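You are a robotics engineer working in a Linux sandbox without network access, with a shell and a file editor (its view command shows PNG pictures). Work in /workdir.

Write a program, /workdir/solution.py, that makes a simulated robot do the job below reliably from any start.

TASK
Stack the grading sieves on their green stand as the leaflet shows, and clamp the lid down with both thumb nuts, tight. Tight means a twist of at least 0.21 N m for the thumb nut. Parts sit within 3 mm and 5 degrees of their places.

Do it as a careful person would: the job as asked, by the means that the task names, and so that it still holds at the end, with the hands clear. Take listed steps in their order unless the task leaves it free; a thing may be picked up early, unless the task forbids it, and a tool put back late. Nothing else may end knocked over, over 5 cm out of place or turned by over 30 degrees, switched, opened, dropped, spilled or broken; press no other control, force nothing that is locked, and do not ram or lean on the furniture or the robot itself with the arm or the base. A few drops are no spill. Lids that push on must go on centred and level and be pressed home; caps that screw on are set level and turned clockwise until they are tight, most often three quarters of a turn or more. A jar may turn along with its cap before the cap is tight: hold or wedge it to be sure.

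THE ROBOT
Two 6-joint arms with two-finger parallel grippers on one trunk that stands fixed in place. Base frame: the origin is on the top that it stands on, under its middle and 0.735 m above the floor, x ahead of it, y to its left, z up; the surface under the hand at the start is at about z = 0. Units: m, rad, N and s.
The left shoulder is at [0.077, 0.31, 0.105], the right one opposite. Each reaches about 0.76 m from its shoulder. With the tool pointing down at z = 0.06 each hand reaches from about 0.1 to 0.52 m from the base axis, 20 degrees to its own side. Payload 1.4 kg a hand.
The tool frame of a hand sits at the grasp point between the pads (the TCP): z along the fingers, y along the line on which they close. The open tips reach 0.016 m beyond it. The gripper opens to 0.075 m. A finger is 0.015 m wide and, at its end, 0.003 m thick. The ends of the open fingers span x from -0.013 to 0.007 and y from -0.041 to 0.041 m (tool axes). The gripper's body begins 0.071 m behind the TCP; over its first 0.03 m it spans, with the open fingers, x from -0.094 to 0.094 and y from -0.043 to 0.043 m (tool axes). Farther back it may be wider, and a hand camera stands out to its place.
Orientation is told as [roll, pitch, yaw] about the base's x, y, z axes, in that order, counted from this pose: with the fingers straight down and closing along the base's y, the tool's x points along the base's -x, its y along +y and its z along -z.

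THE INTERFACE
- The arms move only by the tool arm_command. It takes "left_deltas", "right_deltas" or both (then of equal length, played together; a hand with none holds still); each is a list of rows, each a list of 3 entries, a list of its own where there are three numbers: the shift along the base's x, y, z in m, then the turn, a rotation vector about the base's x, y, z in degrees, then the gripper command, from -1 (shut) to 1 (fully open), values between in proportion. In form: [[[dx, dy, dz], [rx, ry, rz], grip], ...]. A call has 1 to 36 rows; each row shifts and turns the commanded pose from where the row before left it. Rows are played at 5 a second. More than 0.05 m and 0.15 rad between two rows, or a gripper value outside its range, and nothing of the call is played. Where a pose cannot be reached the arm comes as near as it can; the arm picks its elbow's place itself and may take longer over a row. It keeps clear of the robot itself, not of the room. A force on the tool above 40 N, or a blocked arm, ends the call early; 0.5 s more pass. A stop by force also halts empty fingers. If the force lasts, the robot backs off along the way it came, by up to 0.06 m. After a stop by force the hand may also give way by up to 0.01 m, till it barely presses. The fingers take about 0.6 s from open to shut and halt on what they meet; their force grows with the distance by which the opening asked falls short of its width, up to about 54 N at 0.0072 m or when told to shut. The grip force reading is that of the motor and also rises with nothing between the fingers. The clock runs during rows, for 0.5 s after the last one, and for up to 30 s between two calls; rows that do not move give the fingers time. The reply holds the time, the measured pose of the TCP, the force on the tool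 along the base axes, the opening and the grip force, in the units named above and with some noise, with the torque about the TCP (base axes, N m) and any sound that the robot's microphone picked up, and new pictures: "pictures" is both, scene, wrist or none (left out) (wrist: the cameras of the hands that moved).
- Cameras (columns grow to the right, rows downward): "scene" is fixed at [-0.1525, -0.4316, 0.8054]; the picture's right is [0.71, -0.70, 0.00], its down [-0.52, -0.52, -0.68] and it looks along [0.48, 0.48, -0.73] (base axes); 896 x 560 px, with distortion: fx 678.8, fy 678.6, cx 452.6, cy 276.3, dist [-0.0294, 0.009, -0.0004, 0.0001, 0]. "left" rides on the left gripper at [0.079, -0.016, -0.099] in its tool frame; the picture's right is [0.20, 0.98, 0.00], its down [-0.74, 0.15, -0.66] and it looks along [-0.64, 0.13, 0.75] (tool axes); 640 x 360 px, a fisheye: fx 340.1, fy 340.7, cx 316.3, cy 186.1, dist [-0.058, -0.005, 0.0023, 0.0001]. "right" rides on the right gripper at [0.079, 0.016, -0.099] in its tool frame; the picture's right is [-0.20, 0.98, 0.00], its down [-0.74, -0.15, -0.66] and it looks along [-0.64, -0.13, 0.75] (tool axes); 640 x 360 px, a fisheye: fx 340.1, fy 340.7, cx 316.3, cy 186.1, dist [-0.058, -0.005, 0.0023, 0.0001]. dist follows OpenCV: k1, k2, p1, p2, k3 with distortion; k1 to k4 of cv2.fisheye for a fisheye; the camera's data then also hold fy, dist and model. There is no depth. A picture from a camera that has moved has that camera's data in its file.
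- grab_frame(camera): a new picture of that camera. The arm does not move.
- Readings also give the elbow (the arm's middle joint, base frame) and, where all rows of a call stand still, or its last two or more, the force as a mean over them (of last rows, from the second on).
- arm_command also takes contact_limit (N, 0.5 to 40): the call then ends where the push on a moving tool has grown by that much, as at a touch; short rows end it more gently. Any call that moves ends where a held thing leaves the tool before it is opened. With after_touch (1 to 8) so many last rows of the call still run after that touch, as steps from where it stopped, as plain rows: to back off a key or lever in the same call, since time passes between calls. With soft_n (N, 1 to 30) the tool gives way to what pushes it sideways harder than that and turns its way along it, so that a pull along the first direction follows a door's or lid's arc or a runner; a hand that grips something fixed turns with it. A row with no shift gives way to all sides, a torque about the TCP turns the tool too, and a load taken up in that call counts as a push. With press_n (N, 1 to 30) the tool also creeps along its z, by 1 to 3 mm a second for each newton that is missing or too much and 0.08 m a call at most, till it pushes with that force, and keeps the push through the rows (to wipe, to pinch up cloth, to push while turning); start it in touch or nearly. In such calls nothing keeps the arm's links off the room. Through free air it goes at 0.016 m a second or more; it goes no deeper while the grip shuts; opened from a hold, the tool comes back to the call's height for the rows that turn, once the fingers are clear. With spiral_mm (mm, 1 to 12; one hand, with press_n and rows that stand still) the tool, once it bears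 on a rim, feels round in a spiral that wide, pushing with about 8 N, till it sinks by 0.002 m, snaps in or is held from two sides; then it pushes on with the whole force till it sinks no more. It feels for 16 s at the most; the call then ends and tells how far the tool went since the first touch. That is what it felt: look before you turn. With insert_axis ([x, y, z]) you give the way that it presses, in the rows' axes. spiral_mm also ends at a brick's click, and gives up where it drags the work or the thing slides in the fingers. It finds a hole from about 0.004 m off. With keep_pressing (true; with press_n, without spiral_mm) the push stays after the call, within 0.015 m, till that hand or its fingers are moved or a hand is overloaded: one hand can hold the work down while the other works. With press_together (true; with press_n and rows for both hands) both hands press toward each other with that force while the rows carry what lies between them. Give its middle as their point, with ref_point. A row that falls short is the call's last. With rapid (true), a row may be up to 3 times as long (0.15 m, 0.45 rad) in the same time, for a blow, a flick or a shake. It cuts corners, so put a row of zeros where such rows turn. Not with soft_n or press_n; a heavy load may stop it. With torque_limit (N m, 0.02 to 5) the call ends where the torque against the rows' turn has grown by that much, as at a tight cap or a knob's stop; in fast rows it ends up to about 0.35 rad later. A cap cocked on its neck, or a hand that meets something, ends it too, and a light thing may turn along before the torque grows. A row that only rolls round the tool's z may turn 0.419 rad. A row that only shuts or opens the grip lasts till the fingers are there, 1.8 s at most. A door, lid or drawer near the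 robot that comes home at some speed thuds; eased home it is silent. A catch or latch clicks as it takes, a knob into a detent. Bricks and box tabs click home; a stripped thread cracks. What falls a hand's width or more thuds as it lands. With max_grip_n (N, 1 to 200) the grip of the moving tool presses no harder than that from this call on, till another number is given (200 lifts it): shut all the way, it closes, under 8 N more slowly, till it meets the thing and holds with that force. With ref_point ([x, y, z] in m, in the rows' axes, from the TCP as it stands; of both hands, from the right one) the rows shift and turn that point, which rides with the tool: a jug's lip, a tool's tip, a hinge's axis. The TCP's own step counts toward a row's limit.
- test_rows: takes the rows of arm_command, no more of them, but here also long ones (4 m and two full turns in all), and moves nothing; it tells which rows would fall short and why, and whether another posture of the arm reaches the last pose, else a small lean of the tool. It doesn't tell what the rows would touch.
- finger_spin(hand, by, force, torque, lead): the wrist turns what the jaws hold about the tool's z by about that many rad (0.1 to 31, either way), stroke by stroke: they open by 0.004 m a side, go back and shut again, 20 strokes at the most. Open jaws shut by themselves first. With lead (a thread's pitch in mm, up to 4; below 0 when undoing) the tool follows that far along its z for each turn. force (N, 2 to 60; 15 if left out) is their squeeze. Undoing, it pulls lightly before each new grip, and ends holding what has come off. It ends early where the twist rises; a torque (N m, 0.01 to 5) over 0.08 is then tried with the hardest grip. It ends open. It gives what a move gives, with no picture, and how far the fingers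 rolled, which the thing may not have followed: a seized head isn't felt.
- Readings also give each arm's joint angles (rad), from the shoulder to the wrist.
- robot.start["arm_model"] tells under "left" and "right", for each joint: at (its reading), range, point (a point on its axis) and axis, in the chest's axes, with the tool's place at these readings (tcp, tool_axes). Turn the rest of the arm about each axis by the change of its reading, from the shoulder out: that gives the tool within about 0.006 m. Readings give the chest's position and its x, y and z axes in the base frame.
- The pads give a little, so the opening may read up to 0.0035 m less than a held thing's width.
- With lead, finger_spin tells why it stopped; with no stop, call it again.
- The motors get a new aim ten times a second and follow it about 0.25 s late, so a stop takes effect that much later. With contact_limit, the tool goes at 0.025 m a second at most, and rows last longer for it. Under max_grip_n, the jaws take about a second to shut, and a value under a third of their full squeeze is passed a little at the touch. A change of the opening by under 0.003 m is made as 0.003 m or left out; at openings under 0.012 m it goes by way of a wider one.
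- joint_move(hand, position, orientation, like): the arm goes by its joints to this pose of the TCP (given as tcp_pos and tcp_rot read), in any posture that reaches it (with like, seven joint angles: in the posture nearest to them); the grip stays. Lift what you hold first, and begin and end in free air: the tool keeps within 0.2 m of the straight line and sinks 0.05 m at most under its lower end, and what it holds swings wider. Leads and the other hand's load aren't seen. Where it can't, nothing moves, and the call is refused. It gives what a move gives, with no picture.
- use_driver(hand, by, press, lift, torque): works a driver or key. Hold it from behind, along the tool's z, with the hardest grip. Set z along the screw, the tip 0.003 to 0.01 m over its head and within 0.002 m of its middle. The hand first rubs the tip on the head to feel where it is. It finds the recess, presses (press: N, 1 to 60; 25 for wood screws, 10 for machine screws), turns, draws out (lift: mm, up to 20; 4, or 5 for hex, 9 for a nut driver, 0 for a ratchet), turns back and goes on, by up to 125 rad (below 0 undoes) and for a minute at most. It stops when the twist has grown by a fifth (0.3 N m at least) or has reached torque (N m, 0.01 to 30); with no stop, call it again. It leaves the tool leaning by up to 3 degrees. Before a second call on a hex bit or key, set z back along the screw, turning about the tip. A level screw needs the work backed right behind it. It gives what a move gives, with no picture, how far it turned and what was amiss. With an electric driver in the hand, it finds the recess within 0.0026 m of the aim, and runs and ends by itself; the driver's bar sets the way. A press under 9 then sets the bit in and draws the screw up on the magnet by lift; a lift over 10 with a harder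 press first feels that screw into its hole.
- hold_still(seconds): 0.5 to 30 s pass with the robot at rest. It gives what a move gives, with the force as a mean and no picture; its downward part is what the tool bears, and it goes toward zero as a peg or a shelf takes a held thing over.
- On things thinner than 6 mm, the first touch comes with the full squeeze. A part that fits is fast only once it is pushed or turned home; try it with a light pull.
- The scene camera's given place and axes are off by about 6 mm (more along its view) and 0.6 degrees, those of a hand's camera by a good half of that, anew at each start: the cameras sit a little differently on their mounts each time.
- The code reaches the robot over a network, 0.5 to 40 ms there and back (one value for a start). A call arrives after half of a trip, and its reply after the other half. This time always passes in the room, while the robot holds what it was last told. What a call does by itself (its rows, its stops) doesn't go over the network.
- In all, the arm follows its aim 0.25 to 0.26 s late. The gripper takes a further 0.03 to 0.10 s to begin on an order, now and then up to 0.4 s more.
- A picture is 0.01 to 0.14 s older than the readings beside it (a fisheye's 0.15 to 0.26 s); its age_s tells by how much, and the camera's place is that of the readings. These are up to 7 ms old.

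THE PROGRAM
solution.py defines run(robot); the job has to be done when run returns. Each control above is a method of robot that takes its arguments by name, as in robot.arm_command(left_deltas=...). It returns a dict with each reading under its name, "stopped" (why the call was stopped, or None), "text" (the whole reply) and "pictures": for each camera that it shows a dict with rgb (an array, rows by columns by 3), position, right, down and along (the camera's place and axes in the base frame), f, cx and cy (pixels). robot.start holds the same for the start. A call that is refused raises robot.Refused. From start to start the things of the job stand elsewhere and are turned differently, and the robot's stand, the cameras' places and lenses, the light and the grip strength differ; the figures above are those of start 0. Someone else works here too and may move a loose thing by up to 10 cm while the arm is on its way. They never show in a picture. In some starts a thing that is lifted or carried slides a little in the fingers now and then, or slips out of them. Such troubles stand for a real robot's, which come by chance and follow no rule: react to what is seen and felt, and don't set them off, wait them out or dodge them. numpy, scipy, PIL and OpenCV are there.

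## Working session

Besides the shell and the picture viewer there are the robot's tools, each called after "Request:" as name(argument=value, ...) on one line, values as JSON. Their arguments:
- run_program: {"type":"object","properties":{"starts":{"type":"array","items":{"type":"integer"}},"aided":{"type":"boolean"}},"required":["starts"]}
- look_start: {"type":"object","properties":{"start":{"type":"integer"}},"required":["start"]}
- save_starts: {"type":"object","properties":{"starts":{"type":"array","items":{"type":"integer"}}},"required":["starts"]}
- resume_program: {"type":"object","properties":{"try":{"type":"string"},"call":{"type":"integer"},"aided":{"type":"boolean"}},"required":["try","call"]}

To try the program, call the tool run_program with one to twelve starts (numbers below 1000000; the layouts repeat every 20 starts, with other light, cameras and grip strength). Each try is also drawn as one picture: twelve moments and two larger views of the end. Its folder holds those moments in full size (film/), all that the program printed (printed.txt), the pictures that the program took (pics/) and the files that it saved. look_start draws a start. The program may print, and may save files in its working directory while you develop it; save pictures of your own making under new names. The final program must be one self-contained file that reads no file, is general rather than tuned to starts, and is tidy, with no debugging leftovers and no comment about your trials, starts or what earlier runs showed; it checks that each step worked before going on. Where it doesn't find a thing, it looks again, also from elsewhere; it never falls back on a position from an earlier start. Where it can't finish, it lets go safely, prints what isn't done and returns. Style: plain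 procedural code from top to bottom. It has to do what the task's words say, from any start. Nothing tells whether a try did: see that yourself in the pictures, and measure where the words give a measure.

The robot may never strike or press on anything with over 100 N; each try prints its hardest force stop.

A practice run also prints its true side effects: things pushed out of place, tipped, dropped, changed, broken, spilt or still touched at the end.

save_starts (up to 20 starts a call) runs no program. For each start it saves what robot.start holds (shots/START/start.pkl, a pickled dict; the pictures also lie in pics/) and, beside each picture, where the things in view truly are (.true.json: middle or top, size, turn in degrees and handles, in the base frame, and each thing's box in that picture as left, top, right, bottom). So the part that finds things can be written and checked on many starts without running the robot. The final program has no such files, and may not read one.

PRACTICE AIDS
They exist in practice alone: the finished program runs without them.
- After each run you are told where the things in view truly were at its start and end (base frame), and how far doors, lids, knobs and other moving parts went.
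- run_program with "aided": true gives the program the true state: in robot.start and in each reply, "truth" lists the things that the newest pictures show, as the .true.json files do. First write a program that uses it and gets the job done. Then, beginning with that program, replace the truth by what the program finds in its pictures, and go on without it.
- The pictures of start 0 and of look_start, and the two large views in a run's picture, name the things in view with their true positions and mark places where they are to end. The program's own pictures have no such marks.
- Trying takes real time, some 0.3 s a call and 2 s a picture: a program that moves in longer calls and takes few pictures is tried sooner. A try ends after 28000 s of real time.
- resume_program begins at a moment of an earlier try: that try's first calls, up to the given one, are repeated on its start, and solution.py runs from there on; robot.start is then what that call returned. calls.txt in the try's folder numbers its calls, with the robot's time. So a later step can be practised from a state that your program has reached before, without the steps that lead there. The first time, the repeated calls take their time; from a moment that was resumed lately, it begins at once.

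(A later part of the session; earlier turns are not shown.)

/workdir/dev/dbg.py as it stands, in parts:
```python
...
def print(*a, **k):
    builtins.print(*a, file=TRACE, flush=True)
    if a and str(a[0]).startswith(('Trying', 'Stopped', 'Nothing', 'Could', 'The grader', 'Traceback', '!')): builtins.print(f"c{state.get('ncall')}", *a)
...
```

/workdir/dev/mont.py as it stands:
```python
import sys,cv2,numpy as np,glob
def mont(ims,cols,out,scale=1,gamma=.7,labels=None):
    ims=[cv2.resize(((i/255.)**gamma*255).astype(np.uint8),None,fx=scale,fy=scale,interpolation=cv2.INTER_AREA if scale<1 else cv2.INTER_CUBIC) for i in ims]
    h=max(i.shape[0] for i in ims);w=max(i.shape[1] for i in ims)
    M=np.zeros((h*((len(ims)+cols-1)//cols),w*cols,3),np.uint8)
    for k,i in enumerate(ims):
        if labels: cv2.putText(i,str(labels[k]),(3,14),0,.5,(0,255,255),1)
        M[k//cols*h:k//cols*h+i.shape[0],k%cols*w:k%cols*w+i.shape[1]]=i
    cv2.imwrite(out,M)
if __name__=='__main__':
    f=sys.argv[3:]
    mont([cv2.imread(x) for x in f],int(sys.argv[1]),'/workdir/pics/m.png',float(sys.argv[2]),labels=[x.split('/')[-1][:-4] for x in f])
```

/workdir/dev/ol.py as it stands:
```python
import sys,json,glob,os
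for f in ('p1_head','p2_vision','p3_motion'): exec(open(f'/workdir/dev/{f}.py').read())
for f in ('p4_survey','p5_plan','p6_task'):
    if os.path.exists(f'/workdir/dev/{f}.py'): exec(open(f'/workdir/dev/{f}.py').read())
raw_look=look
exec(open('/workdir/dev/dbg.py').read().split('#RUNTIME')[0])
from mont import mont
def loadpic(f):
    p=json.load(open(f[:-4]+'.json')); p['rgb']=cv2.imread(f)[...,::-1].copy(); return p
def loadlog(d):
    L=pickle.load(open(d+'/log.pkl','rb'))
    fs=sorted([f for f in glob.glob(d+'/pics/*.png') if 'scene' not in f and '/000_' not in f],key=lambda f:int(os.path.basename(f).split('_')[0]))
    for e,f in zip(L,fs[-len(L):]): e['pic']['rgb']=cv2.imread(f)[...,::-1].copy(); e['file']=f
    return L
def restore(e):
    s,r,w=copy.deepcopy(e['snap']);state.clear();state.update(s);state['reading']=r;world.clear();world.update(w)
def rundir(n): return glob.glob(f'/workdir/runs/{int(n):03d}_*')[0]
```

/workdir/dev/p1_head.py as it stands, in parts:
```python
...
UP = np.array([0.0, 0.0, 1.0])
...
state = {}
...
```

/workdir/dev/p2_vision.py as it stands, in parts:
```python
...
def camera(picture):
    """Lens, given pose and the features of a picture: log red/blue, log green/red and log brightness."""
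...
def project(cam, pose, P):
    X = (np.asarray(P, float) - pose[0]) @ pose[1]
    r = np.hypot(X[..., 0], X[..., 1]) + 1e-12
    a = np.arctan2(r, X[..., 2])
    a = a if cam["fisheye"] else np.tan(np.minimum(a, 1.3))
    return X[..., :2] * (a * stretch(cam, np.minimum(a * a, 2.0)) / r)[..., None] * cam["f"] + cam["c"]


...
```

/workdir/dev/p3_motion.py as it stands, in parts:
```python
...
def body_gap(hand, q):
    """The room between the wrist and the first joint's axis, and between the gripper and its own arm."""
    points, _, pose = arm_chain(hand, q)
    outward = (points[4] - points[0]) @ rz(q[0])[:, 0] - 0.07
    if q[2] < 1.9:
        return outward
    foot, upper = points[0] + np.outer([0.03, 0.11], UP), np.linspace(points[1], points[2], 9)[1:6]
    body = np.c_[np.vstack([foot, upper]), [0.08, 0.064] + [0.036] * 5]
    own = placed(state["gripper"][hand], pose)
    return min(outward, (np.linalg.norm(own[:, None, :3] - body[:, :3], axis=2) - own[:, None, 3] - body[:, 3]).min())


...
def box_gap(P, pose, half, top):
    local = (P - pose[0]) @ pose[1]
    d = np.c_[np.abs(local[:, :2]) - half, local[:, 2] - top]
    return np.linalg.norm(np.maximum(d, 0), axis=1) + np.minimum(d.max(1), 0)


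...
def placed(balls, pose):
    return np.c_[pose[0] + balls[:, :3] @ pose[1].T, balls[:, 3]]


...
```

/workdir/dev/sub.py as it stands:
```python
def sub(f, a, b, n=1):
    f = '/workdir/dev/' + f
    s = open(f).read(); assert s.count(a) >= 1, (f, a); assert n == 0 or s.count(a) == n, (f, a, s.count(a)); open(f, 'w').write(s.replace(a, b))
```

```bash
cd /workdir/dev && cat p6_task.py
```

```text
# ---------------------------------------------------------------- looking for things

def scene_picture():
    return call("grab_frame", camera="scene")["pictures"]["scene"]


def look_at(point, distance):
    """Brings a wrist camera to a view of the point. Returns the hand and the view, or None if there is no such view."""
    plan = plan_view(point, distance)
    if plan["rating"] < 0:
        return None
    park(other_hand(plan["hand"]))
    travel(plan["hand"], plan["pose"], 0.075)
    return {**look(plan["hand"]), "hand": plan["hand"]}


def learn_the_place(start):
    """Finds the stand, the leaflet and what else the first picture shows, and parks the arms."""
    for hand in SIDE:
        state["mount"][hand] = find_mount(hand, camera(start["pictures"][hand]))
        rise(hand)
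    picture = start["pictures"]["scene"]
    for turn in (0.0, 0.6, -0.6, None):
        if find_fixture(camera(picture)):
            break
        if turn is None:
            raise Mishap("the stand is not to be seen")
        for hand in SIDE:
            aside = parking_joints(hand) + [turn * SIDE[hand], 0, 0, 0, 0, 0]
            play(hand, joint_path(hand, [joints_for(hand, state["aim"][hand]), aside]))
        picture = scene_picture()
    find_leaflet(scene_view(picture))
    survey(scene_view(picture))


def find(name):
    """Looks for a thing, from one place after another, until its pose is known."""
    if name in world["things"]:
        return
    survey(scene_view(scene_picture()))
    board = world["board"]
    hint = state["hints"].get(name, board[0])
    points = [board[0] + board[1] @ [x, y, 0] for x, y in product((-0.08, 0.13), (-0.4, -0.2, 0.0, 0.2, 0.4))]
    points += [board[0] + board[1] @ [x, y, 0] for x, y in ((0, -0.6), (0, 0.55), (-0.2, -0.1), (0.3, 0.35), (0.3, -0.45))]
    likely = [hint] if name in state["hints"] else [board[0] + board[1] @ [-0.02, y, 0] for y in (-0.29, 0.29)]
    for point in likely + sorted(points, key=lambda p: np.linalg.norm(p - hint)):
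        if name in world["things"]:
            return
        view = look_at(at_height(point, 0.02), 0.3)
        if view:
            survey(view)
    if name not in world["things"]:
        state["trust"] = dict.fromkeys(state["trust"], 0)
        for nut in set(NUTS) - set(world["rods"].values()):
            world["things"].pop(nut, None)
        raise Mishap(f"the {name} is nowhere to be seen")


def forget(name, where):
    state["hints"][name] = at_height(where, 0)
    world["things"].pop(name, None)


def locate(hand, name, shift):
    """Takes a new look at a lying thing that is about that far from where it was believed to be."""
    old = world["things"][name]
    level = old[0][2] < 0.012 and tilt_of(old[1]) < 5 and abs(box_gap(old[0][None], world["board"], BOARD_HALF, 1)[0]) > 0.02
    height, tilt = (0.0007, 0.02) if level else (0.003, 0.1)
    view = look(hand, {name: [shift, shift, height, tilt, tilt, 12 * shift * (name == "lid")]})
    pose = view["poses"][name]
    mistaken = name in ORDER and band_name(view, pose) not in (name, None)
    if name in NUTS and shift > 0.004:
        mistaken = fit_nut(view, name, middle_of(pose))[2][1][:, 2] @ pose[1][:, 2] < 0.9
    if mistaken or not view["located"] or agreement(view, [name])[1] < 0.6:
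        forget(name, old[0])
        survey(view)
        raise Mishap(f"the {name} is not where it was")
    world["things"][name] = pose
    return pose


def study_nut(name):
    """Finds out from close by how a nut lies."""
    middle = middle_of(world["things"][name])
    view = look_at(middle, 0.19)
    if view:
        forget(name, middle)
        find_nuts(view)
        if name not in world["things"] or np.linalg.norm(middle_of(world["things"][name]) - middle) > 0.05:
            raise Mishap(f"the {name} is not where it was")


# ---------------------------------------------------------------- taking, carrying and placing

def gripping(hand, name):
    return WIDTH[name][0] <= opening(hand) <= WIDTH[name][1]


def held_pose(hand):
    return compose(true_pose(hand), state["held"][hand][1])


def check_hold(hand):
    """Makes sure that the hand still holds its load, and sees how that sits in the fingers."""
    name = state["held"][hand][0]
    for shift, turn in ((0.002, 0.04), (0.007, 0.2)) if gripping(hand, name) else ():
        view = look(hand, {name: [shift] * 3 + [turn, turn, turn * (name == "lid")]})
        if agreement(view, [name])[1] > 0.6:
            state["held"][hand] = name, compose(invert(view["tool"]), view["poses"][name])
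            return
    raise Mishap(f"the {name} has slipped")


def pick(name, plan):
    hand, grip = plan["hand"], plan["grip"]
    park(other_hand(hand))
    travel(hand, shifted(compose(world["things"][name], grip), UP * 0.06), OPEN[name])
    above = shifted(compose(locate(hand, name, 0.006), grip), UP * 0.025)
    slide(hand, above)
    settle(hand, above, 0.0015)
    tool = compose(locate(hand, name, 0.002), grip)
    slide(hand, tool, 0.008)
    if settle(hand, tool) > 0.003:
        forget(name, tool[0])
        raise Mishap(f"the hand met something on its way to the {name}")
    play(hand, [0])
    if not gripping(hand, name):
        forget(name, tool[0])
        raise Mishap(f"the fingers missed the {name}")
    state["held"][hand] = name, compose(invert(true_pose(hand)), world["things"].pop(name))
    slide(hand, shifted(tool, UP * 0.06))
    check_hold(hand)


def tool_for(hand, target, axes, height=0.0):
    """The tool's pose, with about these axes, that holds the load so high above the target."""
    name, held = state["held"][hand]
    R = turn_onto(axes @ held[1][:, 2], target[1][:, 2]) @ axes
    if name == "lid":
        R = rz(np.radians((yaw_of(target[1]) - yaw_of(R @ held[1]) + 90) % 180 - 90)) @ R
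    return target[0] + UP * height - R @ held[0], R


def steer(hand, target, axes, drop, gain):
    """Lowers the aim by that much and corrects the load's place over the target. Returns its height and its miss."""
    p, R = state["aim"][hand]
    miss = at_height(target[0] - held_pose(hand)[0], 0)
    turn = difference(tool_for(hand, target, axes), true_pose(hand))[3:]
    play(hand, [(p + gain * miss - UP * drop, rot(0.5 * gain * turn) @ R)], rest=1)
    offset = held_pose(hand)[0] - target[0]
    return offset[2], np.hypot(offset[0], offset[1])


def sag_of(hand):
    """How far the hand hangs below its aim."""
    return state["aim"][hand][0][2] - read_pose(hand)[0][2]


def lower(hand, target, axes, entry):
    """Lowers the load until it presses on something; it is free till `entry` above the target. Returns the free sag."""
    height, miss = held_pose(hand)[0][2] - target[0][2], 1
    for _ in range(12):
        if height < entry + 0.003 and miss < 0.0005:
            break
        height, miss = steer(hand, target, axes, np.clip(height - entry - 0.0018, 0, 0.003), 0.7)
    sag = sag_of(hand)
    for _ in range(int(height / 0.003) + 6):
        before, height = height, steer(hand, target, axes, 0.003, 0.3)[0]
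        if sag - sag_of(hand) > (0.0055 if before - height < 0.0012 else 0.008):
            break
    return sag


def rim_height(name):
    """How deep a round part or the lid sinks into what is under it."""
    return SEAT_TOP - SEAT_FLOOR if name == "pan" else SIEVE_HEIGHT - SIEVE_PITCH


def seated(name, pose, target):
    miss = pose[0] - target[0]
    highest = 0.0022 if name in NUTS else rim_height(name) - 0.0025 - RIM_RADIUS * np.radians(tilt_of(pose[1]))
    return np.hypot(miss[0], miss[1]) < 0.0035 and -0.005 < miss[2] < highest and tilt_of(pose[1]) < 4


def insert(hand, target, axes, entry):
    """Lowers the load into its place, whose rim is `entry` higher. Returns the free sag.

    The camera tells distances less well than directions. Where the load stays on the rim, the height that it seems
    to have shows how far that estimate is off, and the next try is shifted accordingly.
    """
    name, offsets, slants = state["held"][hand][0], list(product(np.arange(-3, 4) * 0.0011, (0, 0.0011, -0.0011))), []
    for _ in range(9):
        expected = np.clip(np.median(slants), -0.0025, 0.0025) if slants else 0
        offsets.sort(key=lambda offset: np.hypot(offset[0] - expected, 1.9 * offset[1]))
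        slide(hand, tool_for(hand, target, axes, entry + 0.012), 0.008)
        settle(hand, tool_for(hand, target, axes, entry + 0.012), 0.0015, 2)
        check_hold(hand)
        sight = target[0] + entry * UP - compose(tool_for(hand, target, axes, entry), state["mount"][hand])[0]
        ahead = unit(at_height(sight, 0))
        note("offset", np.round(np.array(offsets[0]) * 1e3, 1), round(expected * 1e3, 1))
        sag = lower(hand, shifted(target, np.array([ahead, np.cross(UP, ahead)]).T @ offsets.pop(0)), axes, entry)
        check_hold(hand)
        if seated(name, held_pose(hand), target):
            return sag
        slants.append((held_pose(hand)[0][2] - target[0][2] - entry) * (sight @ ahead) / sight[2])
    raise Mishap(f"the {name} does not go into its place")


def let_go(hand, gap, sag):
    """Takes the push off and opens the fingers."""
    name, pose = state["held"][hand][0], held_pose(hand)
    play(hand, [shifted(state["aim"][hand], UP * (sag - sag_of(hand))), None, gap])
    state["held"][hand], world["things"][name] = None, pose


def withdraw(hand, height=0.04):
    """Lifts the hand out of where it is, if the arm can."""
    goal = shifted(true_pose(hand), UP * height)
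    if goal[0][2] < 0.3 and arm_room(hand, as_read(hand, goal)) > -0.1:
        slide(hand, goal)


def put_down(hand, pose=None):
    """Lays the load on a free spot of the board."""
    name, held = state["held"][hand]
    pose = pose or plan_put_down(hand, name, invert(held), free_spots(name)[:20]).get("pose")
    if not pose:
        raise Mishap(f"there is no room to put the {name} down")
    axes = pose[1] @ held[1].T
    travel(hand, tool_for(hand, pose, axes, 0.06))
    check_hold(hand)
    slide(hand, tool_for(hand, pose, axes, 0.015))
    let_go(hand, OPEN[name], lower(hand, pose, axes, 0.003))
    withdraw(hand, 0.06)


def fetch(name):
    """Takes a thing with a grip in which it can be brought to its place. Returns the plan."""
    for _ in range(5):
        find(name)
        if name in NUTS:
            study_nut(name)
        plan = plan_for(name, world["things"][name])
        note("plan", name, plan)
        if plan["rating"] > FEASIBLE:
            pick(name, plan)
            return plan
        plan = plan_relay(name, world["things"][name])
        note("relay", name, plan)
        if plan["rating"] < 0:
            forget(name, world["things"][name][0])
            break
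        pick(name, plan)
        put_down(plan["hand"], plan["pose"])
    raise Mishap(f"no hand can take the {name} as it lies")


def stack(name):
    """Sets a round part or the lid on the stack."""
    plan, seat = fetch(name), next_seat()
    hand, axes = plan["hand"], plan["axes"]
    way = way_in(tool_for(hand, seat, axes))
    travel(hand, way[3 if name == "lid" else 4])
    check_hold(hand)
    slide(hand, tool_for(hand, seat, axes, 0.034))
    check_hold(hand)
    entry = ROD_TOP - BAR_LOW - seat[0][2] if name == "lid" else rim_height(name)
    let_go(hand, 0.045 if name == "lid" else 0.02, insert(hand, seat, axes, entry))
    withdraw(hand, 0.035)
    pose = locate(hand, name, 0.002)
    if not seated(name, pose, seat):
        raise Mishap(f"the {name} sits askew")
    world["things"][name] = at_height(pose[0], seat[0][2]), turn_onto(pose[1][:, 2], UP) @ pose[1]
    world["stack"].append(name)


# ---------------------------------------------------------------- the nuts

def start_nut(name):
    """Sets a nut on a free rod and gives it its first turn."""
    plan = fetch(name)
    hand, axes, k = plan["hand"], plan["axes"], plan["rod"]
    target = on_rod(k, THREAD_START)
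    travel(hand, tool_for(hand, target, axes, 0.03))
    check_hold(hand)
    sag = insert(hand, target, axes, ROD_TOP - THREAD_START)
    lead = difference(state["aim"][hand], as_read(hand, tool_for(hand, target, axes)))[2]
    turns = np.radians(np.linspace(0, plan["last"] - yaw_of(-axes), 14)[1:])
    play(hand, [shifted(as_read(hand, tool_for(hand, target, rz(turn) @ axes)), UP * lead) for turn in turns])
    let_go(hand, OPEN[name], sag)
    world["things"][name] = target
    nut_height(hand, name)
    world["rods"][k] = name


def nut_height(hand, name):
    """Looks how far down its rod a nut is."""
    old = world["things"][name]
    view = look(hand, {name: [0.001, 0.001, 0.002, 0, 0, 0]})
    pose = view["poses"][name]
    on_thread = np.linalg.norm((pose[0] - old[0])[:2]) < 0.003 and pose[0][2] < THREAD_START + 0.002
    if agreement(view, [name])[1] < 0.55 or not on_thread:
        forget(name, old[0])
        world["rods"] = {k: other for k, other in world["rods"].items() if other != name}
        raise Mishap(f"the {name} is not on its rod")
    world["things"][name] = at_height(old[0], pose[0][2]), old[1]
    return pose[0][2]


def round_nut(name, yaw):
    return compose(world["things"][name], grip_on(name, yaw, NUT_LEAN))


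def swing(work, a, b, press=0.0):
    """Rows that turn the tool about a nut's axis from one yaw to another."""
    yaws = a + (b - a) * eased(int(abs(a - b) / 16) + 1)
    return [shifted(as_read(work["hand"], round_nut(work["nut"], yaw)), work["lead"] - UP * press) for yaw in yaws]


def twist(hand):
    return state["reading"][hand + "_wrist_torque"][2]


def reach_nut(k):
    """Brings the open fingers round the nut on rod k, ready for a stroke.

    Returns what the strokes need: hand, nut, first and last yaw, the aim's lead, and the twist read in an empty stroke.
    """
    name = world["rods"][k]
    ranges = {hand: stroke_range(hand, k) for hand in SIDE}
    hand = max(SIDE, key=lambda hand: ranges[hand][0] - ranges[hand][1] + 30 * (hand == "left"))
    first, last, entry = ranges[hand]
    if first - last < 25:
        raise Mishap(f"no hand can turn the {name}")
    work = {"hand": hand, "nut": name, "first": first, "last": last, "lead": np.zeros(3)}
    work.update(state["sweeps"].get((hand, k), {}))
    park(other_hand(hand))
    if np.linalg.norm(true_pose(hand)[0] - round_nut(name, entry)[0]) > 0.02:
        travel(hand, shifted(round_nut(name, entry), UP * 0.033), OPEN[name])
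        nut_height(hand, name)
        slide(hand, shifted(round_nut(name, entry), UP * 0.004), 0.008)
    play(hand, [OPEN[name]] + swing(work, yaw_of(-true_pose(hand)[1]), first, -0.004), rapid=True)
    if "idle" not in work:
        yaws, leads, twists = np.linspace(first, last, 4), [], []
        for before, yaw in zip(np.r_[first, yaws], yaws):
            play(hand, swing(work, before, yaw, -0.003), rest=3, rapid=True)
            twists.append(twist(hand))
            leads.append(state["aim"][hand][0] - read_pose(hand)[0])
            nut_height(hand, name)
        state["sweeps"][hand, k] = {"lead": UP * np.mean(leads, 0), "idle": np.mean(twists[1:])}
        work.update(state["sweeps"][hand, k])
        note("sweep", np.round(np.array(leads) * 1e3, 1).tolist(), twists)
        play(hand, swing(work, last, first), rest=1, rapid=True)
    return work


def run_down(k, room):
    """Spins the nut on rod k down, with a light grip, until it is only that far above the lid's bar."""
    goal, height, stalls = world["things"]["lid"][0][2] + BAR_TOP + room, world["things"][world["rods"][k]][0][2], 0
    if height < goal + 0.0006:
        return
    work = reach_nut(k)
    hand, name, first, last = work["hand"], work["nut"], work["first"], work["last"]
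    per_stroke = PITCH * (first - last) / 360
    while height > goal + per_stroke:
        strokes = min(int((height - goal) / per_stroke), 4)
        for _ in range(strokes):
            forth = swing(work, first, last, 0.006 * (height > THREAD_START - 0.001))
            play(hand, [2 * NUT_RADIUS - 0.003] + forth + [None, OPEN[name] - 0.004] + swing(work, last, first), rapid=True)
        before, height = height, nut_height(hand, name)
        note("run", name, strokes, round(height * 1e3, 2), "lag", np.round((true_pose(hand)[0] - round_nut(name, first)[0]) * 1e3, 1))
        if height > before - 0.3 * strokes * per_stroke:
            stalls += 1
            if height < goal + 0.0015:
                break
            if stalls > 2:
                raise Mishap(f"the {name} does not run down")


def tighten(k):
    """Turns the nut on rod k until it takes the full twist. Returns the degrees that the hand turned for that."""
    work = reach_nut(k)
    hand, name, first, last = work["hand"], work["nut"], work["first"], work["last"]
    turned = 0
    for _ in range(12):
        play(hand, swing(work, first, first) + [None, 0])
        yaw, twists = first, [0, 0]
        while yaw > last + 4 and sorted(twists)[-2] < TWIST:
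            step = min(5 if max(twists[-2:]) > 0.2 else 12, yaw - last)
            play(hand, swing(work, yaw, yaw - step), rest=3)
            yaw -= step
            twists.append(twist(hand) - work["idle"])
        note("tighten", name, np.round(twists, 2), opening(hand))
        turned += first - yaw
        play(hand, [OPEN[name]])
        if sorted(twists)[-2] >= TWIST:
            withdraw(hand, 0.03)
            return turned
        play(hand, swing(work, yaw, first), rapid=True)
    raise Mishap(f"the {name} does not get tight")


def clamp():
    """Puts both nuts on, runs them down and tightens them in turn; one nut that bore alone would tip the lid."""
    for name, room in zip(NUTS + NUTS[:1], (0.002, 0.0005, 0.0002)):
        if name not in world["rods"].values():
            start_nut(name)
        run_down(next(k for k, other in world["rods"].items() if other == name), room)
    turned = []
    for k in list(world["rods"]) * 4:
        turned.append(tighten(k))
        if len(turned) > 2 and turned[-1] <= 40:
            return
    raise Mishap("the nuts do not stay tight")


# ---------------------------------------------------------------- the job

def recover():
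    """Frees the hands after a mishap."""
    for hand in SIDE:
        if state["held"][hand] and not gripping(hand, state["held"][hand][0]):
            forget(state["held"][hand][0], held_pose(hand)[0])
            state["held"][hand] = None
        if not state["held"][hand] and opening(hand) < 0.04:
            play(hand, [opening(hand) + 0.018])
        if clearance(hand, [true_pose(hand)], opening(hand), state["held"][hand])[0] < 0.012:
            withdraw(hand)
        if state["held"][hand]:
            put_down(hand)


def keep_trying(step, *arguments):
    state["mishaps"] = 0
    while True:
        try:
            if state["mishaps"]:
                recover()
            return step(*arguments)
        except Mishap as mishap:
            state["mishaps"] += 1
            if state["mishaps"] > 12:
                raise
            print(f"Trying again: {mishap}.")


def give_up(mishap):
    """Lays down what the hands hold, takes them away, and tells what is left to do."""
    for step, *arguments in [(recover,)] + [(park, hand) for hand in SIDE]:
        try:
            step(*arguments)
        except Mishap as further:
            print(f"Could not clear the hands: {further}.")
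    left = [f"stack the {name}" for name in ORDER + ("lid",) if name not in world["stack"]]
    print(f"Stopped because {mishap}. Not done: {', '.join(left + ['clamp the lid with both nuts'])}.")


def run(robot):
    begin(robot)
    try:
        learn_the_place(robot.start)
    except Mishap as mishap:
        print(f"Nothing is done because {mishap}.")
        return
    try:
        for name in ORDER + ("lid",):
            keep_trying(find, name)
        for name in ORDER + ("lid",):
            keep_trying(stack, name)
        keep_trying(clamp)
        for hand in SIDE:
            keep_trying(park, hand)
        print("The grader is stacked and both nuts are tight.")
    except Mishap as mishap:
        give_up(mishap)
```

```bash
cd /workdir/dev && cat t31.py t17.py sub.py final.py b.sh; ls ../runs | tail -20; ls ../runs/027_start325
```

```text
exec(open('/workdir/dev/ol.py').read())
L=loadlog('/workdir/runs/027_start325'); e=L[54]; restore(e); print(e['file'])
hand='left'; pose=read_pose(hand); print('read',pose[0],np.round(state['reading']['left_joint angles'] if 'left_joint angles' in state['reading'] else 0,2))
for dz in (0,-.02,-.04,-.05,-.06):
    p=shifted(pose,UP*dz); q=joints_for(hand,p); own=placed(state['gripper'][hand],p)
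    print(dz,np.round(q,2),'gap %.3f room %.2f'%(body_gap(hand,q),arm_room(hand,p)),'cam',np.round(own[-5],3),'foot dist %.3f'%np.linalg.norm((own[-5,:3]-arm_foot(hand))[:2]), 'yaw',round(yaw_of(-p[1])),'tilt',round(tilt_of(-p[1])))
exec(open('/workdir/dev/t9.py').read().split("def wall_grip")[0])
def setup(s):
    r=load(s); state['mount']={h:find_mount(h,camera(r.start['pictures'][h])) for h in SIDE}
    for i in (0,1):
        if f'nut{i}' in world['things']: world['things'][NUTS[i]]=world['things'].pop(f'nut{i}')
    if abs(world['leaflet'][0][1]-.05)<1e-9: world['leaflet']=(world['board'][0]+[.175,-.08,0],np.eye(3))
if __name__=='__main__':
  for s in map(int,sys.argv[1:]):
    setup(s); out=f'{s:2d}'; t=time.time()
    for name in ORDER+('lid',):
        if name in world['things']:
            p=plan_for(name,world['things'][name]); out+=f" {name[:3]} {p.get('hand','-')[0]}{p['rating']:.2f}"
        world['things'][name]=next_seat(); world['stack'].append(name)
    for name in NUTS:
        if name in world['things']:
            p=plan_for(name,world['things'][name]); out+=f" nut {p.get('hand','-')[0]}{p['rating']:.2f}"
            v=plan_view(world['things'][name][0]+.012*UP,.19); out+=f" view {v['rating']:.2f}"
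    print(out,[(h[0],k,int(np.subtract(*stroke_range(h,k)[:2])),int(np.subtract(*stroke_range(h,k)[:0:-1]))) for h in SIDE for k in (1,-1)],'%.1fs'%(time.time()-t))
def sub(f, a, b, n=1):
    f = '/workdir/dev/' + f
    s = open(f).read(); assert s.count(a) >= 1, (f, a); assert n == 0 or s.count(a) == n, (f, a, s.count(a)); open(f, 'w').write(s.replace(a, b))
import re, ast, collections
src = ''.join(open(f'/workdir/dev/{f}.py').read() for f in 'p1_head p2_vision p3_motion p4_survey p5_plan p6_task'.split())
src = ''.join(l for l in src.splitlines(True) if not re.match(r'\s*(if quality > 0.3: )?note\(', l))
for old, new in [('def look(hand, free=None, picture=None):', 'def look(hand, free=None):'),
                 ('camera(picture or still_picture(hand))', 'camera(still_picture(hand))'),
                 (', model=model)', ')')]:
    assert src.count(old) == 1, old
    src = src.replace(old, new)
open('/workdir/solution.py', 'w').write(src)
tree = ast.parse(src)
loads = collections.Counter(n.id for n in ast.walk(tree) if isinstance(n, ast.Name) and isinstance(n.ctx, ast.Load))
top = []
for n in tree.body:
    if isinstance(n, (ast.FunctionDef, ast.ClassDef)): top.append(n.name)
    elif isinstance(n, ast.Assign): top += [m.id for t in n.targets for m in ast.walk(t) if isinstance(m, ast.Name)]
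    elif isinstance(n, (ast.Import, ast.ImportFrom)): top += [(a.asname or a.name) for a in n.names]
print('unused top:', [t for t in top if not loads[t]], 'twice:', [t for t, c in collections.Counter(top).items() if c > 1])
import builtins
known = set(top) | set(dir(builtins))
for f in tree.body:
    if isinstance(f, ast.FunctionDef):
        st = {n.id for n in ast.walk(f) if isinstance(n, ast.Name) and isinstance(n.ctx, ast.Store)} | {n.arg for n in ast.walk(f) if isinstance(n, ast.arg)} | {n.name for n in ast.walk(f) if isinstance(n, (ast.FunctionDef, ast.ExceptHandler)) and n is not f and n.name}
        ld = {n.id for n in ast.walk(f) if isinstance(n, ast.Name) and isinstance(n.ctx, ast.Load)}
        if st - ld - {'_'}: print('unused in', f.name, st - ld - {'_'})
        if ld - st - known: print('undefined in', f.name, ld - st - known)
        if st & set(top): print('shadows in', f.name, st & set(top))
print(len(src.splitlines()), 'lines, longest', max(map(len, src.splitlines())), 'over 130:', sum(len(l) > 130 for l in src.splitlines()))
#!/bin/bash
cd /workdir/dev; ./mk.sh p1_head.py p2_vision.py p3_motion.py p4_survey.py p5_plan.py p6_task.py dbg.py "$@"
026_start216
026_start217
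026_start218
026_start219
026_start220
026_start221
026_start222
026_start223
027_start214
027_start324
027_start325
027_start326
027_start327
027_start328
027_start329
027_start330
027_start331
027_start332
027_start333
027_start337
calls.txt
end.pkl
film
film.png
log.pkl
look000.jpg
look001.jpg
look002.jpg
look003.jpg
look004.jpg
look005.jpg
look006.jpg
look007.jpg
look008.jpg
look009.jpg
look010.jpg
look011.jpg
look012.jpg
look013.jpg
look014.jpg
look015.jpg
look016.jpg
look017.jpg
look018.jpg
look019.jpg
look020.jpg
look021.jpg
look022.jpg
look023.jpg
look024.jpg
look025.jpg
look026.jpg
look027.jpg
look028.jpg
look029.jpg
look030.jpg
look031.jpg
look032.jpg
look033.jpg
look034.jpg
look035.jpg
look036.jpg
look037.jpg
look038.jpg
look039.jpg
look040.jpg
look041.jpg
look042.jpg
look043.jpg
look044.jpg
look045.jpg
look046.jpg
look047.jpg
look048.jpg
look049.jpg
look050.jpg
look051.jpg
look052.jpg
look053.jpg
look054.jpg
look055.jpg
look056.jpg
look057.jpg
look058.jpg
look059.jpg
look060.jpg
look061.jpg
look062.jpg
look063.jpg
look064.jpg
look065.jpg
look066.jpg
look067.jpg
look068.jpg
look069.jpg
look070.jpg
look071.jpg
look072.jpg
look073.jpg
look074.jpg
look075.jpg
look076.jpg
look077.jpg
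look078.jpg
look079.jpg
look080.jpg
look081.jpg
look082.jpg
look083.jpg
look084.jpg
look085.jpg
look086.jpg
look087.jpg
look088.jpg
look089.jpg
look090.jpg
look091.jpg
look092.jpg
look093.jpg
look094.jpg
pics
printed.txt
solution.py
trace.txt
```

```bash
cd /workdir/dev && python3 t31.py; cat ol.py | head -40; grep -n -i -B3 -A3 "force\|body" ../runs/027_start325/calls.txt | head -60; ls ../runs/027_start325/film
```

```text
/workdir/runs/027_start325/pics/334_left.png
read [0.232  0.2399 0.0973] [ 0.69 -0.87  0.    2.56  0.86  2.13  0.74]
0 [-0.69 -0.87  2.56  0.86  0.56  0.74] gap 0.028 room 0.31 cam [0.102 0.196 0.112 0.02 ] foot dist 0.112 yaw 15 tilt 45
-0.02 [-0.69 -0.88  2.64  0.79  0.56  0.74] gap 0.028 room 0.31 cam [0.102 0.196 0.092 0.02 ] foot dist 0.112 yaw 15 tilt 45
-0.04 [-0.69 -0.88  2.72  0.71  0.56  0.74] gap 0.019 room 0.23 cam [0.102 0.196 0.072 0.02 ] foot dist 0.112 yaw 15 tilt 45
-0.05 [-0.69 -0.88  2.76  0.67  0.56  0.74] gap 0.016 room 0.20 cam [0.102 0.196 0.062 0.02 ] foot dist 0.112 yaw 15 tilt 45
-0.06 [-0.69 -0.87  2.8   0.62  0.56  0.74] gap 0.014 room 0.18 cam [0.102 0.196 0.052 0.02 ] foot dist 0.112 yaw 15 tilt 45
import sys,json,glob,os
for f in ('p1_head','p2_vision','p3_motion'): exec(open(f'/workdir/dev/{f}.py').read())
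for f in ('p4_survey','p5_plan','p6_task'):
    if os.path.exists(f'/workdir/dev/{f}.py'): exec(open(f'/workdir/dev/{f}.py').read())
raw_look=look
exec(open('/workdir/dev/dbg.py').read().split('#RUNTIME')[0])
from mont import mont
def loadpic(f):
    p=json.load(open(f[:-4]+'.json')); p['rgb']=cv2.imread(f)[...,::-1].copy(); return p
def loadlog(d):
    L=pickle.load(open(d+'/log.pkl','rb'))
    fs=sorted([f for f in glob.glob(d+'/pics/*.png') if 'scene' not in f and '/000_' not in f],key=lambda f:int(os.path.basename(f).split('_')[0]))
    for e,f in zip(L,fs[-len(L):]): e['pic']['rgb']=cv2.imread(f)[...,::-1].copy(); e['file']=f
    return L
def restore(e):
    s,r,w=copy.deepcopy(e['snap']);state.clear();state.update(s);state['reading']=r;world.clear();world.update(w)
def rundir(n): return glob.glob(f'/workdir/runs/{int(n):03d}_*')[0]
00_0s.png
01_36s.png
02_75s.png
03_103s.png
04_155s.png
05_230s.png
06_298s.png
07_405s.png
08_558s.png
09_658s.png
10_775s.png
11_885s.png
```

View /workdir/runs/027_start325/film.png

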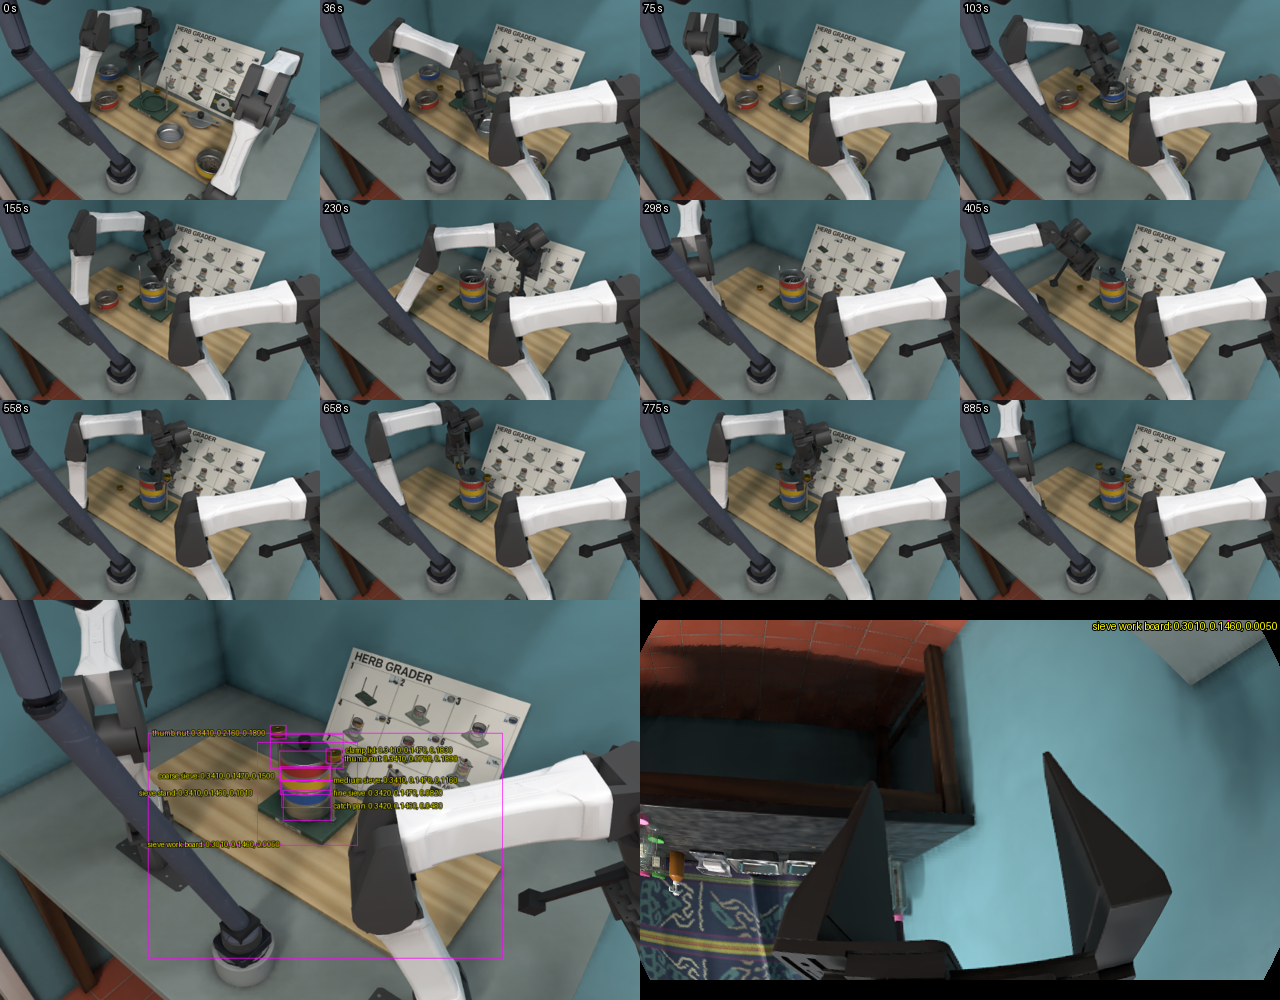

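```bash
cd /workdir/dev && python3 - <<'E'
exec(open('/workdir/dev/ol.py').read())
f='/workdir/runs/027_start325/pics/000_scene.png'
import os; print(os.path.exists(f), sorted(os.listdir('/workdir/runs/027_start325/pics'))[:6])
p=loadpic(f); img=p['rgb'][...,::-1].copy()
c=camera(p)
import inspect
P=np.array([[0.06+x,0.3+y,z] for z in (0.0,0.02) for x,y in ((-.04,-.1),(.04,-.1),(.04,.1),(-.04,.1))]+[[0.102,0.196,0.052]])
src=open('/workdir/dev/p2_vision.py').read(); print(src[:2500])
E
```

```text
True ['000_left.json', '000_left.png', '000_right.json', '000_right.png', '000_scene.json', '000_scene.png']


# ---------------------------------------------------------------- cameras

def camera(picture):
    """Lens, given pose and the features of a picture: log red/blue, log green/red and log brightness."""
    logs = np.log(cv2.GaussianBlur(picture["rgb"].astype(np.float32), (0, 0), 0.8) + 12)
    axes = np.array([picture["right"], picture["down"], picture["along"]], float).T
    return {"pose": (np.array(picture["position"], float), axes), "rgb": picture["rgb"],
            "f": np.array([picture["f"], picture.get("fy", picture["f"])]), "c": np.array([picture["cx"], picture["cy"]]),
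            "dist": np.array(picture.get("dist", np.zeros(5)), float), "fisheye": picture.get("model") == "fisheye",
            "features": np.dstack([logs[..., 0] - logs[..., 2], logs[..., 1] - logs[..., 0], logs.mean(2)])}


def stretch(cam, t):
    k = cam["dist"]
    if cam["fisheye"]:
        return 1 + t * (k[0] + t * (k[1] + t * (k[2] + t * k[3])))
    return 1 + t * (k[0] + t * (k[1] + t * k[4]))


def project(cam, pose, P):
    X = (np.asarray(P, float) - pose[0]) @ pose[1]
    r = np.hypot(X[..., 0], X[..., 1]) + 1e-12
    a = np.arctan2(r, X[..., 2])
    a = a if cam["fisheye"] else np.tan(np.minimum(a, 1.3))
    return X[..., :2] * (a * stretch(cam, np.minimum(a * a, 2.0)) / r)[..., None] * cam["f"] + cam["c"]


def sample(image, pixels, outside=0):
    g = np.asarray(pixels, np.float32)
    flat = g if g.ndim == 3 else g[None]
    values = cv2.remap(image, flat[..., 0], flat[..., 1], cv2.INTER_LINEAR, borderValue=(outside,) * 3)
    return values if g.ndim == 3 else values[0]


# ---------------------------------------------------------------- edge models
# An edge is an array with a row for each point: place (3), tangent (3), outward direction (3), the change of the
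# features on going outward (3; zeros for any change), and the radius by which the edge is rounded (1).

LEAFLET_SLOPE = ry(np.arctan2(LEAFLET_LEAN, LEAFLET_TOP))
ANY, LIGHTER, DARKER = (0, 0, 0), (0, 0, 1), (0, 0, -1)
OFF_WOOD, OFF_GREEN, OFF_STEEL, OFF_BRASS = (-1, 0, 0), (0.3, -0.8, 0.1), (1, 0, 0), (-0.7, 0, 0.2)
OFF_BAND = {"fine": (0.7, -0.3, 0), "medium": (-0.6, 0, 0), "coarse": (-0.3, 0.6, 0)}


def edge(P, T, out, change, rounding=0.0):
    rows = np.empty((len(P), 13))
    rows[:, :3], rows[:, 3:6], rows[:, 6:9], rows[:, 9:12], rows[:, 12] = P, T, out, change, rounding
    return rows


def line_edge(a, b, n, out, change, rounding=0.0):
    a, b = np.asarray(a, float), np.asarray(b, float)
 
```

```bash
cd /workdir/dev && python3 - <<'E'
exec(open('/workdir/dev/ol.py').read())
f='/workdir/runs/027_start325/pics/000_scene.png'
p=loadpic(f); img=p['rgb'][...,::-1].copy()
c=camera(p)
P=np.array([[0.06+x,0.3+y,z] for z in (0.0,0.02) for x,y in ((-.036,-.1),(.036,-.1),(.036,.1),(-.036,.1))]+[[0.102,0.196,0.052]])
uv=project(c,c['pose'],P)
x0,y0=int(uv[:,0].min())-50,int(uv[:,1].min())-60
crop=cv2.resize(img[y0:y0+200,x0:x0+220],None,fx=4,fy=4,interpolation=cv2.INTER_CUBIC)
crop=np.clip(crop*1.7,0,255).astype(np.uint8)
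for i,u in enumerate(uv): cv2.circle(crop,(int((u[0]-x0+.5)*4),int((u[1]-y0+.5)*4)),4,[(0,255,0),(0,255,255),(0,0,255)][i//4],-1)
cv2.imwrite('/workdir/pics/foot.png',crop)
E
```

```text
(no output)
```

View /workdir/pics/foot.png

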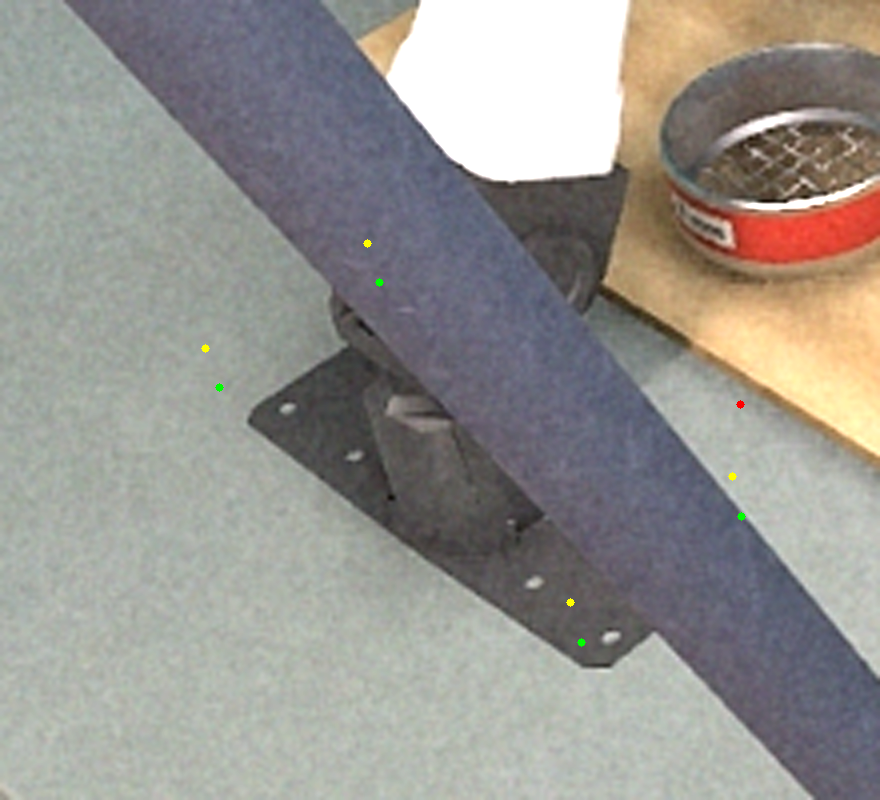

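```bash
cd /workdir/dev && python3 t17.py $(seq 0 19) > /tmp/t17_before.txt; python3 - <<'E'
from sub import sub
sub('p3_motion.py','''    foot, upper = points[0] + np.outer([0.03, 0.11], UP), np.linspace(points[1], points[2], 9)[1:6]
    body = np.c_[np.vstack([foot, upper]), [0.08, 0.064] + [0.036] * 5]
    own = placed(state["gripper"][hand], pose)
    return min(outward, (np.linalg.norm(own[:, None, :3] - body[:, :3], axis=2) - own[:, None, 3] - body[:, 3]).min())
''','''    column, upper = points[0] + np.outer([0.03, 0.11], UP), np.linspace(points[1], points[2], 9)[1:6]
    body = np.c_[np.vstack([column, upper]), [0.08, 0.064] + [0.036] * 5]
    own = placed(state["gripper"][hand], pose)
    apart = (np.linalg.norm(own[:, None, :3] - body[:, :3], axis=2) - body[:, 3]).min(1)
    foot = box_gap(own[:, :3], (points[0], np.eye(3)), (0.046, 0.11), 0.06)
    return min(outward, (np.minimum(apart, foot) - own[:, 3]).min())
''')
E
python3 t31.py; python3 t17.py $(seq 0 19) > /tmp/t17_after.txt; diff <(sed 's/ [0-9.]*s$//' /tmp/t17_before.txt) <(sed 's/ [0-9.]*s$//' /tmp/t17_after.txt); cut -c1-130 /tmp/t17_after.txt; grep -n "def hand_balls\|def body_gap" p*.py
```

```text
/workdir/runs/027_start325/pics/334_left.png
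read [0.232  0.2399 0.0973] [ 0.69 -0.87  0.    2.56  0.86  2.13  0.74]
0 [-0.69 -0.87  2.56  0.86  0.56  0.74] gap 0.028 room 0.31 cam [0.102 0.196 0.112 0.02 ] foot dist 0.112 yaw 15 tilt 45
-0.02 [-0.69 -0.88  2.64  0.79  0.56  0.74] gap 0.012 room 0.17 cam [0.102 0.196 0.092 0.02 ] foot dist 0.112 yaw 15 tilt 45
-0.04 [-0.69 -0.88  2.72  0.71  0.56  0.74] gap -0.008 room -0.01 cam [0.102 0.196 0.072 0.02 ] foot dist 0.112 yaw 15 tilt 45
-0.05 [-0.69 -0.88  2.76  0.67  0.56  0.74] gap -0.018 room -0.10 cam [0.102 0.196 0.062 0.02 ] foot dist 0.112 yaw 15 tilt 45
-0.06 [-0.69 -0.87  2.8   0.62  0.56  0.74] gap -0.024 room -0.16 cam [0.102 0.196 0.052 0.02 ] foot dist 0.112 yaw 15 tilt 45
2c2
<  1 pan r1.01 fin l1.10 med l1.08 coa l1.13 lid l1.08 nut l0.93 view 0.76 nut l0.14 view 0.80 [('l', 1, 120, 105), ('l', -1, 120, 105), ('r', 1, 0, 0), ('r', -1, 80, 55)]
---
>  1 pan r1.01 fin l1.10 med l1.08 coa l1.13 lid l1.08 nut l0.79 view 0.76 nut l0.14 view 0.80 [('l', 1, 120, 105), ('l', -1, 120, 105), ('r', 1, 0, 0), ('r', -1, 80, 55)]
16c16
< 15 pan r1.01 fin l1.10 med l1.11 coa l1.14 lid l1.08 nut l0.95 view 0.85 nut l0.95 view 0.66 [('l', 1, 120, 105), ('l', -1, 120, 105), ('r', 1, 0, 0), ('r', -1, 80, 55)]
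---
> 15 pan r1.01 fin l1.10 med l1.11 coa l1.13 lid l1.08 nut l0.95 view 0.85 nut l0.95 view 0.66 [('l', 1, 120, 105), ('l', -1, 120, 105), ('r', 1, 0, 0), ('r', -1, 80, 55)]
 0 pan l1.03 fin l1.11 med r0.98 coa l1.15 lid l0.95 nut l0.95 view 0.78 nut l0.95 view 0.70 [('l', 1, 120, 105), ('l', -1, 105, 8
 1 pan r1.01 fin l1.10 med l1.08 coa l1.13 lid l1.08 nut l0.79 view 0.76 nut l0.14 view 0.80 [('l', 1, 120, 105), ('l', -1, 120, 1
 2 pan r1.03 fin l1.12 med r1.13 coa l1.15 lid r0.97 nut r0.95 view 0.88 nut l0.95 view 0.78 [('l', 1, 120, 105), ('l', -1, 105, 8
 3 pan l0.94 fin l1.09 med l1.11 coa l1.12 lid l1.09 nut l0.95 view 0.87 nut l0.95 view 0.79 [('l', 1, 120, 105), ('l', -1, 120, 1
 4 pan l0.94 fin l1.09 med l1.11 coa l1.12 lid l1.09 nut l0.95 view 0.79 nut l0.60 view 0.57 [('l', 1, 120, 105), ('l', -1, 120, 1
 5 pan r1.01 fin l1.10 med l1.09 coa l1.13 lid l1.08 nut l0.95 view 0.86 nut l0.31 view 0.13 [('l', 1, 120, 105), ('l', -1, 120, 1
 6 pan l1.03 fin l1.11 med r0.98 coa l1.15 lid l0.95 nut l0.95 view 0.80 nut l0.95 view 0.72 [('l', 1, 120, 105), ('l', -1, 105, 8
 7 pan l1.03 fin l1.11 med r0.98 coa l1.15 lid l0.95 nut l0.80 view 0.78 nut l-0.02 view 0.71 [('l', 1, 120, 105), ('l', -1, 105, 
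 8 pan r1.01 fin l1.10 med r0.91 coa l1.13 lid l1.08 nut l0.95 view 0.81 nut l0.60 view 0.68 [('l', 1, 120, 105), ('l', -1, 120, 1
 9 pan r1.03 fin l1.12 med r1.13 coa l1.14 lid r0.97 nut l0.95 view 0.82 nut l0.02 view 0.77 [('l', 1, 120, 105), ('l', -1, 105, 8
10 pan l1.03 fin l1.11 med l1.04 coa l1.15 lid l0.95 nut l0.95 view 0.83 nut l0.70 view 0.62 [('l', 1, 120, 105), ('l', -1, 105, 8
11 pan r1.01 fin l1.10 med l0.97 coa l1.13 lid l1.08 nut l0.95 view 0.75 nut l0.95 view 0.50 [('l', 1, 120, 105), ('l', -1, 120, 1
12 pan l0.94 fin l1.09 med l1.11 coa l1.13 lid l1.09 nut l0.95 view 0.84 nut l0.68 view 0.77 [('l', 1, 120, 105), ('l', -1, 120, 1
13 pan l0.93 fin l1.09 med l1.11 coa l1.14 lid l1.10 nut l0.95 view 0.75 nut l0.28 view 0.74 [('l', 1, 120, 105), ('l', -1, 120, 1
14 pan l1.03 fin l1.11 med r0.98 coa l1.15 lid l0.95 nut l0.95 view 0.85 nut l0.95 view 0.78 [('l', 1, 120, 105), ('l', -1, 105, 8
15 pan r1.01 fin l1.10 med l1.11 coa l1.13 lid l1.08 nut l0.95 view 0.85 nut l0.95 view 0.66 [('l', 1, 120, 105), ('l', -1, 120, 1
16 pan l1.03 fin l1.10 med l1.12 coa l1.14 lid l1.06 nut l0.95 view 0.86 nut l0.95 view 0.64 [('l', 1, 120, 105), ('l', -1, 110, 9
17 pan r1.03 fin l1.12 med r1.13 coa l1.14 lid r0.97 nut l0.68 view 0.80 nut l0.95 view 0.60 [('l', 1, 120, 105), ('l', -1, 105, 8
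18 pan r1.03 fin l1.12 med r1.13 coa l1.15 lid r0.97 nut l0.95 view 0.82 nut l0.68 view 0.80 [('l', 1, 120, 105), ('l', -1, 105, 8
19 pan l1.03 fin l1.11 med r0.98 coa l1.15 lid l0.95 nut l0.95 view 0.79 nut l0.95 view 0.60 [('l', 1, 120, 105), ('l', -1, 105, 8
p3_motion.py:5:def hand_balls(hand, gap, held):
p3_motion.py:43:def body_gap(hand, q):
```

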